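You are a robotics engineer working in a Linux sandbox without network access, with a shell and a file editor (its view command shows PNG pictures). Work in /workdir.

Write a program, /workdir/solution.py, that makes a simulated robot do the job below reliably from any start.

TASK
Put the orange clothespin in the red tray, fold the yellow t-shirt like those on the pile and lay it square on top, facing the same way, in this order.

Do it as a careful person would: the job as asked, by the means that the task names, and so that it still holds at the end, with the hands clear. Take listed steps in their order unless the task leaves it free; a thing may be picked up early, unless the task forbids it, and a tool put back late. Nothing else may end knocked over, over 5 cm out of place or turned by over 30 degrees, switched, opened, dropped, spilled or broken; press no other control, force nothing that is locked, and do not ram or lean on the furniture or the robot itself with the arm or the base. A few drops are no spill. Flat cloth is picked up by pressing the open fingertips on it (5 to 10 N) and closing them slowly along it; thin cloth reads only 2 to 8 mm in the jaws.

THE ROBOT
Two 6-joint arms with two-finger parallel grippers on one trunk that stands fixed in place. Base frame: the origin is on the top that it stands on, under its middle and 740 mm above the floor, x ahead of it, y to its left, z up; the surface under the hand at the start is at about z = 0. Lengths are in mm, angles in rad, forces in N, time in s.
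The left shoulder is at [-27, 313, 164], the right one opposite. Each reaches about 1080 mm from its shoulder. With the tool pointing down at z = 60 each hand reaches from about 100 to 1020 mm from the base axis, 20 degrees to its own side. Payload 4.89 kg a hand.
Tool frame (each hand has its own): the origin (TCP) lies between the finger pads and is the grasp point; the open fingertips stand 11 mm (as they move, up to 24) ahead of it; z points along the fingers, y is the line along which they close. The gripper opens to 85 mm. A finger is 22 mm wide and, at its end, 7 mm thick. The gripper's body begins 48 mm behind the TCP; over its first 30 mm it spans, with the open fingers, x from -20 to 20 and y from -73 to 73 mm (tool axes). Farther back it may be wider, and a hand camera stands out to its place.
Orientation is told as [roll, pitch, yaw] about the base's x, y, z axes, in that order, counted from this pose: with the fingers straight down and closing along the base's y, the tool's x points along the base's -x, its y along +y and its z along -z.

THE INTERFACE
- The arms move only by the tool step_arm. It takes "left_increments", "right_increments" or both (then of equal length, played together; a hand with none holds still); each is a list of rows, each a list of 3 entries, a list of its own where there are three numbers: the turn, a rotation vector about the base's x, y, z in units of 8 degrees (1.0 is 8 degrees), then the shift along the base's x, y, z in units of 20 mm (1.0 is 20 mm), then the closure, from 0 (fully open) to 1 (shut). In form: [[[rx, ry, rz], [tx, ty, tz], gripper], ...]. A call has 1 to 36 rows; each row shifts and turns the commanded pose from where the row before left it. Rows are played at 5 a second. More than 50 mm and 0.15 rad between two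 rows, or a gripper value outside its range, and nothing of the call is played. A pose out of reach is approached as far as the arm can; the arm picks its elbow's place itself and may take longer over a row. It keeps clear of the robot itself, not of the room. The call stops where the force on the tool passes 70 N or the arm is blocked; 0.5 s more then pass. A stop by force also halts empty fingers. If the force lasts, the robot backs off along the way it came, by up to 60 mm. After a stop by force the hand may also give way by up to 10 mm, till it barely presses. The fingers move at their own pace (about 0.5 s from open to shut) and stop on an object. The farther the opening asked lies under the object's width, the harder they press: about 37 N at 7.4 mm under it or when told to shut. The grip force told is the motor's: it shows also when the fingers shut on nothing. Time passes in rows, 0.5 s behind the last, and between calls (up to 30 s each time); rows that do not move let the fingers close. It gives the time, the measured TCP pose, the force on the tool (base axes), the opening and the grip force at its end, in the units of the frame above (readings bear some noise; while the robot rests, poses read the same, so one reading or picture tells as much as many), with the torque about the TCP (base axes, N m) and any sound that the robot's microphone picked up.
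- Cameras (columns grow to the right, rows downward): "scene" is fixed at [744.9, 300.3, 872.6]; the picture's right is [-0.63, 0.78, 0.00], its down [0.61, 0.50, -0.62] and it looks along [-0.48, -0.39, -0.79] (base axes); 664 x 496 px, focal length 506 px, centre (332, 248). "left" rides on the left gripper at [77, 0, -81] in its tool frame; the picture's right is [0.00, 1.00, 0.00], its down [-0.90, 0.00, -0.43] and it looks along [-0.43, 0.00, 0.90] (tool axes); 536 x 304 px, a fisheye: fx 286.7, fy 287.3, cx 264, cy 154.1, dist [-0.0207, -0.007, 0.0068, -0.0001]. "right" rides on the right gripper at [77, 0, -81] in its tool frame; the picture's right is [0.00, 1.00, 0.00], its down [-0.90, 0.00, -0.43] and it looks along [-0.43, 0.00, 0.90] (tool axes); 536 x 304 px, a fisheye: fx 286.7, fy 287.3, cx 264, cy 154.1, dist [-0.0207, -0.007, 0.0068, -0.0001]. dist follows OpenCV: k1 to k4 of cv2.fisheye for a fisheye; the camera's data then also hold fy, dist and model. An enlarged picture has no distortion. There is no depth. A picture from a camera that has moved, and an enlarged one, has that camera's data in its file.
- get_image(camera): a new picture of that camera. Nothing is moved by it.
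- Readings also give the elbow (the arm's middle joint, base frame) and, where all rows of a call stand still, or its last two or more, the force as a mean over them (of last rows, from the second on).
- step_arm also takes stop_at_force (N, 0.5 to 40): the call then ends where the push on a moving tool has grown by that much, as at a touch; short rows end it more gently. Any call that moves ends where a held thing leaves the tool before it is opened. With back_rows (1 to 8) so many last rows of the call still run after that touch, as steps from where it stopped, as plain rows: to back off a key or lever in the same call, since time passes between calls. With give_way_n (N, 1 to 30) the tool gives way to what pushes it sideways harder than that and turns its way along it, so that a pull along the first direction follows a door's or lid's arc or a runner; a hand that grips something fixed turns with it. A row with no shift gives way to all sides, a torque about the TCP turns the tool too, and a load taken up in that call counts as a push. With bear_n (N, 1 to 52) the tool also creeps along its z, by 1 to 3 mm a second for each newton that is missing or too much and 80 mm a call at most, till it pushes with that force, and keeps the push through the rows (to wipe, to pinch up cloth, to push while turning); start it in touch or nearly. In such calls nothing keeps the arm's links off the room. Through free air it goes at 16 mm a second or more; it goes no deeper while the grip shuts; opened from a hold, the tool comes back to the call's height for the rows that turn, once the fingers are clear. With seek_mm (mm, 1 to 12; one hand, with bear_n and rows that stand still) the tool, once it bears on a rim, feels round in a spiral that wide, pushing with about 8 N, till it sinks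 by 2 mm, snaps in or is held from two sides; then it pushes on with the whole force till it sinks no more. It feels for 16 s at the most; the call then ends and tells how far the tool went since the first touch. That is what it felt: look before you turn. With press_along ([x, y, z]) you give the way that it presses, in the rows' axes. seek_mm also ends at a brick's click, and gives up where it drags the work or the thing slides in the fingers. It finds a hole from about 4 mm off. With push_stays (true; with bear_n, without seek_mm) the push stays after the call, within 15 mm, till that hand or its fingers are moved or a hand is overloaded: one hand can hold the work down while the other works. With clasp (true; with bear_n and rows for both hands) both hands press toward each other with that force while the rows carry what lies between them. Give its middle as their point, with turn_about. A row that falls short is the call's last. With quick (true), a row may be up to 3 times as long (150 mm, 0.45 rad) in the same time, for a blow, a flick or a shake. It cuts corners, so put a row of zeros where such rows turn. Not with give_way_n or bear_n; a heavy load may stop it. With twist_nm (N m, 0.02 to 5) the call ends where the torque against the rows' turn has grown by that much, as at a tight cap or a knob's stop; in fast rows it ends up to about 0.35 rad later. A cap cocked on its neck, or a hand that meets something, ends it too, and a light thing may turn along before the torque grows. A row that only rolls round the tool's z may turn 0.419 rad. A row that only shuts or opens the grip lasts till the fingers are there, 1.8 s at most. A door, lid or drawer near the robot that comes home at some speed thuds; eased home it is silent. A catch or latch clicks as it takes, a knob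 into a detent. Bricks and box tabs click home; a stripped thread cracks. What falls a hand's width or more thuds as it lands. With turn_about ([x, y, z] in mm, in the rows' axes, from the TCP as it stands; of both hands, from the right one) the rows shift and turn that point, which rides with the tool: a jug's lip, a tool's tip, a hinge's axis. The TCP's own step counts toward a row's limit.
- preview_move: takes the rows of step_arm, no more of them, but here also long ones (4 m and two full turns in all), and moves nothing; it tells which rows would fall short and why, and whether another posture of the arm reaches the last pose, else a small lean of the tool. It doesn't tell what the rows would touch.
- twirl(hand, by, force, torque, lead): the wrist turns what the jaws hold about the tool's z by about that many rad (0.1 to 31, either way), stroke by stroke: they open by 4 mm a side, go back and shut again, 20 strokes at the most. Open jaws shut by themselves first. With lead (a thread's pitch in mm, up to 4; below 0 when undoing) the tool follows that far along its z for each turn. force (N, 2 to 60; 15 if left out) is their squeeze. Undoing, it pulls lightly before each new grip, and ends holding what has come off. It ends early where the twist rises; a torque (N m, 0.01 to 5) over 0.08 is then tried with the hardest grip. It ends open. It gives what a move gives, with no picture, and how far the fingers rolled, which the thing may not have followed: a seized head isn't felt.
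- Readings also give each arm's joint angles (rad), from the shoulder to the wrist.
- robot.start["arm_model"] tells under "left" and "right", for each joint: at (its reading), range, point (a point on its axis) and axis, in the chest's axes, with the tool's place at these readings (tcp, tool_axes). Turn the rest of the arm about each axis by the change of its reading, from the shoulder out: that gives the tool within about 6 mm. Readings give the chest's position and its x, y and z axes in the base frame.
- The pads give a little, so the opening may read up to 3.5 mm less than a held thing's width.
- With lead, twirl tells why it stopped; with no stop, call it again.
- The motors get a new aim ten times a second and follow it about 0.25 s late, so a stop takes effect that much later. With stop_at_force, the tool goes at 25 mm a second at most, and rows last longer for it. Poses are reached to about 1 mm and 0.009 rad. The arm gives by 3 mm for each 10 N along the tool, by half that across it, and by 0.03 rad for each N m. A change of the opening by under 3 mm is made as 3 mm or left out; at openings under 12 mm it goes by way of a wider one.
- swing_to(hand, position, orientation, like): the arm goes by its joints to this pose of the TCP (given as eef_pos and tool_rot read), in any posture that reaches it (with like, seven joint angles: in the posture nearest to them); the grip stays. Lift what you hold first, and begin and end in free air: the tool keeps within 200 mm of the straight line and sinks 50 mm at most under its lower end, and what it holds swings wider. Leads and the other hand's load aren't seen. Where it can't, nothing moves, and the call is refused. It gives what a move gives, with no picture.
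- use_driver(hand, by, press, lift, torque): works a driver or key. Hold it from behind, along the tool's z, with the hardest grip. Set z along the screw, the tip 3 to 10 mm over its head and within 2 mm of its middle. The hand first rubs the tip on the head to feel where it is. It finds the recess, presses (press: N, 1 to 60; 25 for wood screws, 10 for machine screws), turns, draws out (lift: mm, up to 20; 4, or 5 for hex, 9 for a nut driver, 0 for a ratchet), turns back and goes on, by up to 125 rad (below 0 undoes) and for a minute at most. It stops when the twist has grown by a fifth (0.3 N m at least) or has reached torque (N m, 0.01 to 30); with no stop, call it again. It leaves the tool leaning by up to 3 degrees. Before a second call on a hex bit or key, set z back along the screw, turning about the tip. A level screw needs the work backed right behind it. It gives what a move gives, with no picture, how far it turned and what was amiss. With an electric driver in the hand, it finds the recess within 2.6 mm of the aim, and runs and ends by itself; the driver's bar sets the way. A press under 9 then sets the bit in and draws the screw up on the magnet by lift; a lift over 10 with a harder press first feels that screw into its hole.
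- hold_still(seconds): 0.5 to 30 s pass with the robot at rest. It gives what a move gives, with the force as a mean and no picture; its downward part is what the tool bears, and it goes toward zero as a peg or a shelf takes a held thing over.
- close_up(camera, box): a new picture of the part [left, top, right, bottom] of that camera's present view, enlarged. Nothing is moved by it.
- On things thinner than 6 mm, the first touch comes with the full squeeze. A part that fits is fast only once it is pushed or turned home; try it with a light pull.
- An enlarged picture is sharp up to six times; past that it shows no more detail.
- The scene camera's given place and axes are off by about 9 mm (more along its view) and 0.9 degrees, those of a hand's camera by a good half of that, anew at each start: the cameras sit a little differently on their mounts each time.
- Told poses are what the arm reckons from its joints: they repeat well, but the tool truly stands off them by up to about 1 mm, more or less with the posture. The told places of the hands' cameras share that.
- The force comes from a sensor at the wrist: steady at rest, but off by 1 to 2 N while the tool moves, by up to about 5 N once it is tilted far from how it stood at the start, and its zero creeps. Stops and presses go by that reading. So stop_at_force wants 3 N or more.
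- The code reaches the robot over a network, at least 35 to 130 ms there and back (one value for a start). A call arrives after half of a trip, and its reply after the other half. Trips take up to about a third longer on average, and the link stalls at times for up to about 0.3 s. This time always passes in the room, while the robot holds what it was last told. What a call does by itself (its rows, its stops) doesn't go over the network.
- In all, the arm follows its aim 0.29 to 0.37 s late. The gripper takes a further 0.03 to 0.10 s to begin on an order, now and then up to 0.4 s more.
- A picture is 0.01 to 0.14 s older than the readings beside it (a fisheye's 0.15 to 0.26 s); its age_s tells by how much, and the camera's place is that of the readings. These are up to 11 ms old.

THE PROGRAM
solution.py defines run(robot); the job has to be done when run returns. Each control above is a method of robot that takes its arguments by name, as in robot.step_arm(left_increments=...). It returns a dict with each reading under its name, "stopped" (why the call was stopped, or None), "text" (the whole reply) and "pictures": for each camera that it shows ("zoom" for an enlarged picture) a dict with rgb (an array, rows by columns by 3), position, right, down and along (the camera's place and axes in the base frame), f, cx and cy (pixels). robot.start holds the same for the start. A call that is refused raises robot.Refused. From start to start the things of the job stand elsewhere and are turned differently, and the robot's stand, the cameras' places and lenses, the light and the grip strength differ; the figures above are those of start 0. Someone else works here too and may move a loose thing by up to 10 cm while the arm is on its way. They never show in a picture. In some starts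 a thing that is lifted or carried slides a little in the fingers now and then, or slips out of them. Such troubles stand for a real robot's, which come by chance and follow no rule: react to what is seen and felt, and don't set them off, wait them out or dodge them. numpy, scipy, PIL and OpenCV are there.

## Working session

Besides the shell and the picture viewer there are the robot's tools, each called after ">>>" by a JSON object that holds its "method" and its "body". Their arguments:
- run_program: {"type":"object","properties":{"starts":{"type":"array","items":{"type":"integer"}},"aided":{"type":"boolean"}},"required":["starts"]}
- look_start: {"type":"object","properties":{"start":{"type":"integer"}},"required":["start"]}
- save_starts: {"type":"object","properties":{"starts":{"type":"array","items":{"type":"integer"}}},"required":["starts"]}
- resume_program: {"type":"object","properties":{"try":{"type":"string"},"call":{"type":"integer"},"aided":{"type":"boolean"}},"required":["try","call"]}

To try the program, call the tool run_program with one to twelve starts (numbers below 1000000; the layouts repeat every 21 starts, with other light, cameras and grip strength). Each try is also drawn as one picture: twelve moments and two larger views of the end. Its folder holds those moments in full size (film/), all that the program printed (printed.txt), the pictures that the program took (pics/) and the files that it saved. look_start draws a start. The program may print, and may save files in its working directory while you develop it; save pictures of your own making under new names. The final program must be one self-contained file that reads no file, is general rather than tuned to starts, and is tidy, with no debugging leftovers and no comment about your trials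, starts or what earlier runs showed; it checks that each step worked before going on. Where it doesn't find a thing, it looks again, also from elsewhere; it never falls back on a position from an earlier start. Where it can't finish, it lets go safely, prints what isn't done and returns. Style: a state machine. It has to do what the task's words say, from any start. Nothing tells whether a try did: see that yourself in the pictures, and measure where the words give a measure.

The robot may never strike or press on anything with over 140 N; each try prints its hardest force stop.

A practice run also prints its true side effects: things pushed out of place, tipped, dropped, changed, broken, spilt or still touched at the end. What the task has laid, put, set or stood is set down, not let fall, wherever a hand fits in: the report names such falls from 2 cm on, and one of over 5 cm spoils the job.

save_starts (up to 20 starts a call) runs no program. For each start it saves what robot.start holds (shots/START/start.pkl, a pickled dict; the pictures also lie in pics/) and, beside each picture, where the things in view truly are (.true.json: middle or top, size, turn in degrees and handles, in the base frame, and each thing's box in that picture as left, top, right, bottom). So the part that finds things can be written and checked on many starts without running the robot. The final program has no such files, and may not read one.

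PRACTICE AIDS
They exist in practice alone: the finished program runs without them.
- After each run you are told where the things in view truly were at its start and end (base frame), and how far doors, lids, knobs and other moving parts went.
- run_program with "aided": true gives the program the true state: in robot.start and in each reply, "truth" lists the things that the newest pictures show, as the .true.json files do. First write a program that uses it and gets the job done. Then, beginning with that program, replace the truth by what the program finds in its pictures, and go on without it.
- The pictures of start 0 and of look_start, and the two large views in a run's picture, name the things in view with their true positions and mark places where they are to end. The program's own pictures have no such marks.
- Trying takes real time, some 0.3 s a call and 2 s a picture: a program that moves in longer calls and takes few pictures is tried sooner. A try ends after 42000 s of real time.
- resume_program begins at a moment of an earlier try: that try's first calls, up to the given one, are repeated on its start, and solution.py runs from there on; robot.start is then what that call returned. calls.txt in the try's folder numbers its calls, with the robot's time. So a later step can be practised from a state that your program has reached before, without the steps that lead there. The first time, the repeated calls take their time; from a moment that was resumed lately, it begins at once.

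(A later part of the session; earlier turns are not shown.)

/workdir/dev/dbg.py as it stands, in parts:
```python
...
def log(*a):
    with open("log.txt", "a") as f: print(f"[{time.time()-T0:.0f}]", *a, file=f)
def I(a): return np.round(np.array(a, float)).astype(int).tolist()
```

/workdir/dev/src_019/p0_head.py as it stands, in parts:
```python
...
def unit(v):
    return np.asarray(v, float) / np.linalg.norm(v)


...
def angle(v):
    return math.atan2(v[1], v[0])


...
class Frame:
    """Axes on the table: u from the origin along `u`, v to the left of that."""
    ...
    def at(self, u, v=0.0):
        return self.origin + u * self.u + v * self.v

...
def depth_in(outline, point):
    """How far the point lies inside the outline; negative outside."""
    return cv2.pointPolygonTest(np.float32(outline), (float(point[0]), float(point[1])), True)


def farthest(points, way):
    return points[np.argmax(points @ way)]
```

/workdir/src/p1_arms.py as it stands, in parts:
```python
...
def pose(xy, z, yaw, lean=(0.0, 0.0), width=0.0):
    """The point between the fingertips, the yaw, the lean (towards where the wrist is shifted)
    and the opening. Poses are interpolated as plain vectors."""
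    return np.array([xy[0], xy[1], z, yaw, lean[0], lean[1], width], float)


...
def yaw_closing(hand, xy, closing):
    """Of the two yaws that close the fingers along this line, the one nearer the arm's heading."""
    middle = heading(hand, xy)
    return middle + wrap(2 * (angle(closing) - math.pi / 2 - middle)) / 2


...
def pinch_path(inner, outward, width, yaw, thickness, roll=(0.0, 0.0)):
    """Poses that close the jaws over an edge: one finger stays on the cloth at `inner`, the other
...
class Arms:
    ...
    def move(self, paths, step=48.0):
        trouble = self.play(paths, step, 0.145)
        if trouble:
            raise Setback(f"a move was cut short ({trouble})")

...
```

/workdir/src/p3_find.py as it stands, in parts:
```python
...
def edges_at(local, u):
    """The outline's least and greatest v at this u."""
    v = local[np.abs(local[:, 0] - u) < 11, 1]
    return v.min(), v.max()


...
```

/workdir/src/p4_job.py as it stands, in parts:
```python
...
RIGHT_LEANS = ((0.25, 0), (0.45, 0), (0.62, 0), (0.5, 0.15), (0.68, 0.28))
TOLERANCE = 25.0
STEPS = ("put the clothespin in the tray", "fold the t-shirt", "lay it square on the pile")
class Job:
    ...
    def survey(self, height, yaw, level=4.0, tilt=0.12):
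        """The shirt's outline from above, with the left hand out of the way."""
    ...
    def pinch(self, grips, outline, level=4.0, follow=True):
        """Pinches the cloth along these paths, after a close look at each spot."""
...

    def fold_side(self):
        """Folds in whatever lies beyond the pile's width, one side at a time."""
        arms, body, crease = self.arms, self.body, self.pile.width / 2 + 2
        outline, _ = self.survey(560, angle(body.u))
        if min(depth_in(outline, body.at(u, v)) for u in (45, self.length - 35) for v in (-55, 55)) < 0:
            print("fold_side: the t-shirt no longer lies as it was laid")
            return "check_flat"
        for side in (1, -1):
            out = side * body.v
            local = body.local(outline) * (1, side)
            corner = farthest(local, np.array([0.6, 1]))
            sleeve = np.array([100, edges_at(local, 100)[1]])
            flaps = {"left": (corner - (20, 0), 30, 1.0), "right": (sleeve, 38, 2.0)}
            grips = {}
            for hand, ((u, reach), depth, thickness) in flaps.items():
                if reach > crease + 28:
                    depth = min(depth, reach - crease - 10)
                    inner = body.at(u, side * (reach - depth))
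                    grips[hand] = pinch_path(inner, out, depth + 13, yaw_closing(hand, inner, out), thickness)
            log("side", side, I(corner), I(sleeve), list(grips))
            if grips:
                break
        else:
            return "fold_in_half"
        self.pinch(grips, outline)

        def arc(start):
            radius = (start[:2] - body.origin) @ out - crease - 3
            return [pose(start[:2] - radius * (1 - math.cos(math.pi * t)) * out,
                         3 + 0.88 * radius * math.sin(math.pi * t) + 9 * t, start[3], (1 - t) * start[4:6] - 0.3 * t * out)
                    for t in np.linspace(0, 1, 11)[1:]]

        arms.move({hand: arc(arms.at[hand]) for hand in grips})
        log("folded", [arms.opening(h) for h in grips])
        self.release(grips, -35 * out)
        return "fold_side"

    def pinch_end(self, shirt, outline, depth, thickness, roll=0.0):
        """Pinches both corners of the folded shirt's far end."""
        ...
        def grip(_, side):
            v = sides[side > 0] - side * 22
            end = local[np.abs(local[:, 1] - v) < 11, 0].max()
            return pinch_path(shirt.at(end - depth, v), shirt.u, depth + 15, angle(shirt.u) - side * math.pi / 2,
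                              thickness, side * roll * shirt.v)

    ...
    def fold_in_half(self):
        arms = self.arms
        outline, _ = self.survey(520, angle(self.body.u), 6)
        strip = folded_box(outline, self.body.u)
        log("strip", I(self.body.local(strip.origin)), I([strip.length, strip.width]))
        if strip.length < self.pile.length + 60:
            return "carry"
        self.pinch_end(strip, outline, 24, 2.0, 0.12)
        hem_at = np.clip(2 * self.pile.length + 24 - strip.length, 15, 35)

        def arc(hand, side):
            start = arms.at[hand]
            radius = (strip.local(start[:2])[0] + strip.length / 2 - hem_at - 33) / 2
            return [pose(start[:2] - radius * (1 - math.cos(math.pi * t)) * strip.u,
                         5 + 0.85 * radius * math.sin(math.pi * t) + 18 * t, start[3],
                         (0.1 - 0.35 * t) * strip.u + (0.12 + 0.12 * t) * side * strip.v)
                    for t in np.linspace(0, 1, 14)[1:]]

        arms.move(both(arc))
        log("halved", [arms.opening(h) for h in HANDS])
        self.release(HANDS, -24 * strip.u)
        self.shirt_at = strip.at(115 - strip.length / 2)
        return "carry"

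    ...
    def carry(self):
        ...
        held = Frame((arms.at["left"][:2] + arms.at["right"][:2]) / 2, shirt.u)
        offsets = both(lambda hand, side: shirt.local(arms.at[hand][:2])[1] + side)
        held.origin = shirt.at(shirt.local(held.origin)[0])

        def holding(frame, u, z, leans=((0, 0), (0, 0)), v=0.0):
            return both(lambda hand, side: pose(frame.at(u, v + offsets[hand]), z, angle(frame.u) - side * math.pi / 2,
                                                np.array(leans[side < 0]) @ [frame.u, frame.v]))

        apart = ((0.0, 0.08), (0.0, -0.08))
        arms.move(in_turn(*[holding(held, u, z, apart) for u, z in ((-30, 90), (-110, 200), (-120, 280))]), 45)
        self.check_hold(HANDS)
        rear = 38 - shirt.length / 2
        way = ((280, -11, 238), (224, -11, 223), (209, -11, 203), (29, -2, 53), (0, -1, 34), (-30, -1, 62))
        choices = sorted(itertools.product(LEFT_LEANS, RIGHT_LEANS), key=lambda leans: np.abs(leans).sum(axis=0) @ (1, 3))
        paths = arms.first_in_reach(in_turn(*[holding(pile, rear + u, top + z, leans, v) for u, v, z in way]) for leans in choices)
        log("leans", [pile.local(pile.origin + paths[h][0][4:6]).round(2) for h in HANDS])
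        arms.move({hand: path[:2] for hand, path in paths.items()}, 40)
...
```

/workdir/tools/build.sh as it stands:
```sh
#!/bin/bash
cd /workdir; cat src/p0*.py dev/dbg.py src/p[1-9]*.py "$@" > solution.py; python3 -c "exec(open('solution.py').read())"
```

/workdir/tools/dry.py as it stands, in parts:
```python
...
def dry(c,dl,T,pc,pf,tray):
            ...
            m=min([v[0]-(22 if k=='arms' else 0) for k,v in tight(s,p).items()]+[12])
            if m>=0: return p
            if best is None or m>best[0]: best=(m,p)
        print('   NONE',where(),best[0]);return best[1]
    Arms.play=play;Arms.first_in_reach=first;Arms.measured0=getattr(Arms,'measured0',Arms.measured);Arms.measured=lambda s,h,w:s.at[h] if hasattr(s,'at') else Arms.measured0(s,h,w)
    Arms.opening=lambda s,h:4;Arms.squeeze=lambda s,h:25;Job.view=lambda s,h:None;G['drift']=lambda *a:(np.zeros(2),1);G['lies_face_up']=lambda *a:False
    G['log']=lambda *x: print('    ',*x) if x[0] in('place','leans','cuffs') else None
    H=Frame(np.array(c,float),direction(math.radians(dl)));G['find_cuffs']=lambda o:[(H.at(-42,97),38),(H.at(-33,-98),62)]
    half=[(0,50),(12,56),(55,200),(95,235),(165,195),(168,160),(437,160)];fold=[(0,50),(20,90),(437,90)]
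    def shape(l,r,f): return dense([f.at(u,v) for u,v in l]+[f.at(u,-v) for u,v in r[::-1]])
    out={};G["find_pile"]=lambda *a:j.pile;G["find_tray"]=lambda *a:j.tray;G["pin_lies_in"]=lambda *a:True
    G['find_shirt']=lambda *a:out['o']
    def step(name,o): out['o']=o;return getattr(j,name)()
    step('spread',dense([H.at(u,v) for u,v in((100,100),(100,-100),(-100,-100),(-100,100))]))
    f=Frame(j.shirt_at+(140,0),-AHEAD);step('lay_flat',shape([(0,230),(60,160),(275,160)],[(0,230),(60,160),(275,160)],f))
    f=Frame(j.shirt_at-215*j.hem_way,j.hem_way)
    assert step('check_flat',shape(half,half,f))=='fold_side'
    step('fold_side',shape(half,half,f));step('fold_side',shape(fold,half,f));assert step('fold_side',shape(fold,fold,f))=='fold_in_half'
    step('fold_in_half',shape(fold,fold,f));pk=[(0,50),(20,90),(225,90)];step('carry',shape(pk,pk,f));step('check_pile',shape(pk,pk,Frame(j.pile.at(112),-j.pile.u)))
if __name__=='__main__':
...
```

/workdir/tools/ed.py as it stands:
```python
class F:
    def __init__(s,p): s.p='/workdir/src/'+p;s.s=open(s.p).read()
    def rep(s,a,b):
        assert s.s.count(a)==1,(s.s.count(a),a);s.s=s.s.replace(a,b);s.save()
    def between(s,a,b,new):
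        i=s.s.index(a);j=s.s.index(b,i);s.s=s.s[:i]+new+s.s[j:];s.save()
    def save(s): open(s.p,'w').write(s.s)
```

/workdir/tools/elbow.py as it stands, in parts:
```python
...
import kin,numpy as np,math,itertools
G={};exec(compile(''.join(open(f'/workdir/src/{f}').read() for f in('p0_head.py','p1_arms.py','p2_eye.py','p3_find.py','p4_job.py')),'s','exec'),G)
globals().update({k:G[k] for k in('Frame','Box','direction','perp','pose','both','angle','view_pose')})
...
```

View /workdir/view/a.png

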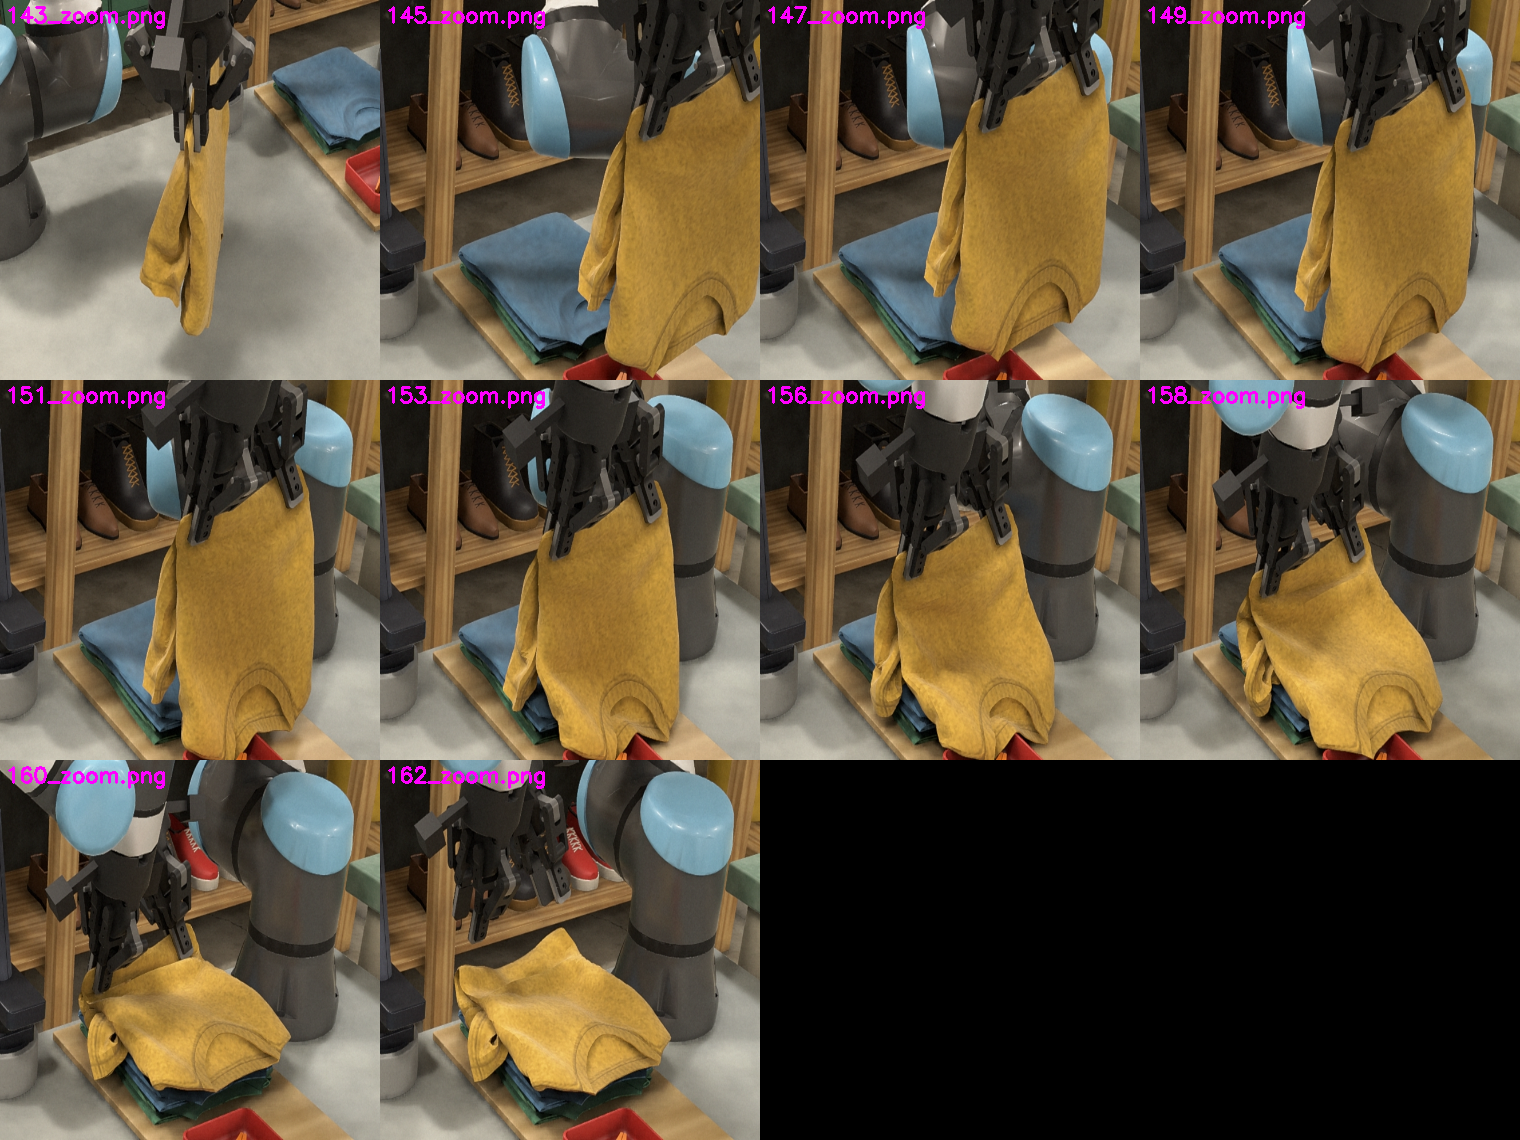

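```bash
cd /workdir; cat > /tmp/e6.py <<'E'
exec(open('/workdir/tools/ed.py').read())
f=F('p4_job.py')
f.between('    def fold_side','        log("folded"','''    def fold_side(self):
        """Folds in whatever lies beyond the creases, one side at a time. The creases close in
        towards the hem: narrow flaps would spring open when the shirt is carried."""
        arms, body = self.arms, self.body
        outline, _ = self.survey(560, angle(body.u))
        if min(depth_in(outline, body.at(u, v)) for u in (45, self.length - 35) for v in (-45, 45)) < 0:
            print("fold_side: the t-shirt no longer lies as it was laid")
            return "check_flat"
        for side in (1, -1):
            shoulder = body.at(0, side * (self.pile.width / 2 + CREASE[0]))
            crease = Frame(shoulder, unit(body.at(self.length, side * (self.pile.width / 2 + CREASE[1])) - shoulder))
            out, local = side * crease.v, crease.local(outline) * (1, side)
            corner = farthest(local, np.array([0.6, 1]))
            flaps = {"left": (corner[0] - 20, corner[1], 30, 1.0), "right": (100, edges_at(local, 100)[1], 38, 2.0)}
            grips = {}
            for hand, (u, reach, depth, thickness) in flaps.items():
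                if reach > 28:
                    depth = min(depth, reach - 10)
                    inner = crease.at(u, side * (reach - depth))
                    grips[hand] = pinch_path(inner, out, depth + 13, yaw_closing(hand, inner, out), thickness)
            log("side", side, I(corner), I(flaps["right"][1]), list(grips))
            if grips:
                break
        else:
            return "fold_in_half"
        self.pinch(grips, outline)

        def arc(start):
            radius = (start[:2] - crease.origin) @ out - 3
            return [pose(start[:2] - radius * (1 - math.cos(math.pi * t)) * out,
                         3 + 0.88 * radius * math.sin(math.pi * t) + 9 * t, start[3], (1 - t) * start[4:6] - 0.3 * t * out)
                    for t in np.linspace(0, 1, 11)[1:]]

        arms.move({hand: arc(arms.at[hand]) for hand in grips})
''')
f.rep('TOLERANCE = 25.0','CREASE = [1.0, -21.0]\nTOLERANCE = 25.0')
f.rep('v = sides[side > 0] - side * 22','v = np.mean(sides) + side * max(52, np.ptp(sides) / 2 - 22)')
f.rep('self.pinch_end(strip, outline, 24, 2.0, 0.12)','self.pinch_end(strip, outline, 24, 2.0, 0.18)')
f.rep('(0.12 + 0.12 * t) * side','(0.18 + 0.12 * t) * side')
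f.rep('apart = ((0.0, 0.08), (0.0, -0.08))','apart = ((0.0, 0.11), (0.0, -0.11))')
f=F('../tools/dry.py')
f.rep("fold=[(0,50),(20,90),(437,90)]","fold=[(0,50),(20,90),(437,66)]")
f.rep("pk=[(0,50),(20,90),(225,90)]","pk=[(0,50),(20,90),(225,80)]")
E
python3 /tmp/e6.py; tools/build.sh;  TH=30 python3 tools/dry.py 0 20 4 6 2>&1 | grep -vE "take_ends|cuffs|^  [0-9]|place" | cut -c1-260
```

```text
0
   ['fold_in_half:1083', 'step:52'] {'rj6': (20, 12)}
   ['release:751', 'fold_in_half:1085', 'step:52'] {'rj6': (16, 3)}
   ['look_at_pile:801', 'carry:1093', 'step:52'] {'rj6': (16, 0)}
   ['pinch:722', 'pinch_end:1063', 'carry:1102', 'step:52'] {'arms': (17, 'w2', 'w2', 0)}
   ['pinch:731', 'pinch_end:1063', 'carry:1102', 'step:52'] {'arms': (16, 'w2', 'w2', 0)}
     leans [array([-0.45, -0.3 ]), array([0.25, 0.  ])]
20
   ['fold_in_half:1083', 'step:52'] {'rj6': (21, 12)}
   ['release:751', 'fold_in_half:1085', 'step:52'] {'rj6': (17, 3)}
   ['look_at_pile:801', 'carry:1093', 'step:52'] {'rj6': (17, 0)}
   ['pinch:722', 'pinch_end:1063', 'carry:1102', 'step:52'] {'arms': (18, 'w2', 'w2', 0)}
   ['pinch:731', 'pinch_end:1063', 'carry:1102', 'step:52'] {'arms': (17, 'w2', 'w2', 1)}
     leans [array([-0.45, -0.3 ]), array([ 0.25, -0.  ])]
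   ['carry:1121', 'step:52'] {'lself': (15, 'cam', 'link', 1)}
   ['release:751', 'carry:1123', 'step:52'] {'lself': (17, 'cam', 'link', 0)}
4
   ['fold_in_half:1083', 'step:52'] {'rj6': (19, 12)}
   ['release:751', 'fold_in_half:1085', 'step:52'] {'rj6': (15, 3)}
   ['look_at_pile:801', 'carry:1093', 'step:52'] {'rj6': (15, 0)}
   ['pinch:722', 'pinch_end:1063', 'carry:1102', 'step:52'] {'arms': (16, 'w2', 'w2', 0)}
   ['pinch:731', 'pinch_end:1063', 'carry:1102', 'step:52'] {'arms': (15, 'w2', 'w2', 1)}
     leans [array([-0.55, -0.3 ]), array([0.45, 0.  ])]
   ['carry:1121', 'step:52'] {'rpole': (21, 'cam', 2), 'arms': (27, 'w1', 'w3', 2)}
   ['release:751', 'carry:1123', 'step:52'] {'arms': (22, 'w1', 'w3', 3), 'rpole': (7, 'w2', 3)}
   ['check_pile:1131', 'step:52'] {'arms': (22, 'w1', 'w3', 0), 'rpole': (9, 'w2', 0)}
6
   ['fold_in_half:1083', 'step:52'] {'rj6': (22, 12)}
   ['release:751', 'fold_in_half:1085', 'step:52'] {'rj6': (17, 3), 'arms': (20, 'w3', 'upper', 2)}
   ['look_at_pile:801', 'carry:1093', 'step:52'] {'arms': (29, 'kn', 'link', 0), 'rj6': (17, 0)}
   ['pinch:722', 'pinch_end:1063', 'carry:1102', 'step:52'] {'arms': (23, 'w2', 'w2', 0)}
   ['pinch:731', 'pinch_end:1063', 'carry:1102', 'step:52'] {'arms': (22, 'w2', 'w2', 0)}
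     leans [array([-0.45, -0.3 ]), array([0.62, 0.  ])]
   ['carry:1121', 'step:52'] {'rpole': (23, 'cam', 2)}
   ['release:751', 'carry:1123', 'step:52'] {'rpole': (6, 'cam', 3)}
   ['check_pile:1131', 'step:52'] {'rpole': (8, 'cam', 0)}
```

```bash
cd /workdir && ls && wc -l src/*.py
```

```text
dev
pics
runs
shots
solution.py
src
start0
tools
view
  114 src/p0_head.py
  179 src/p1_arms.py
  135 src/p2_eye.py
  209 src/p3_find.py
  504 src/p4_job.py
 1141 total
```

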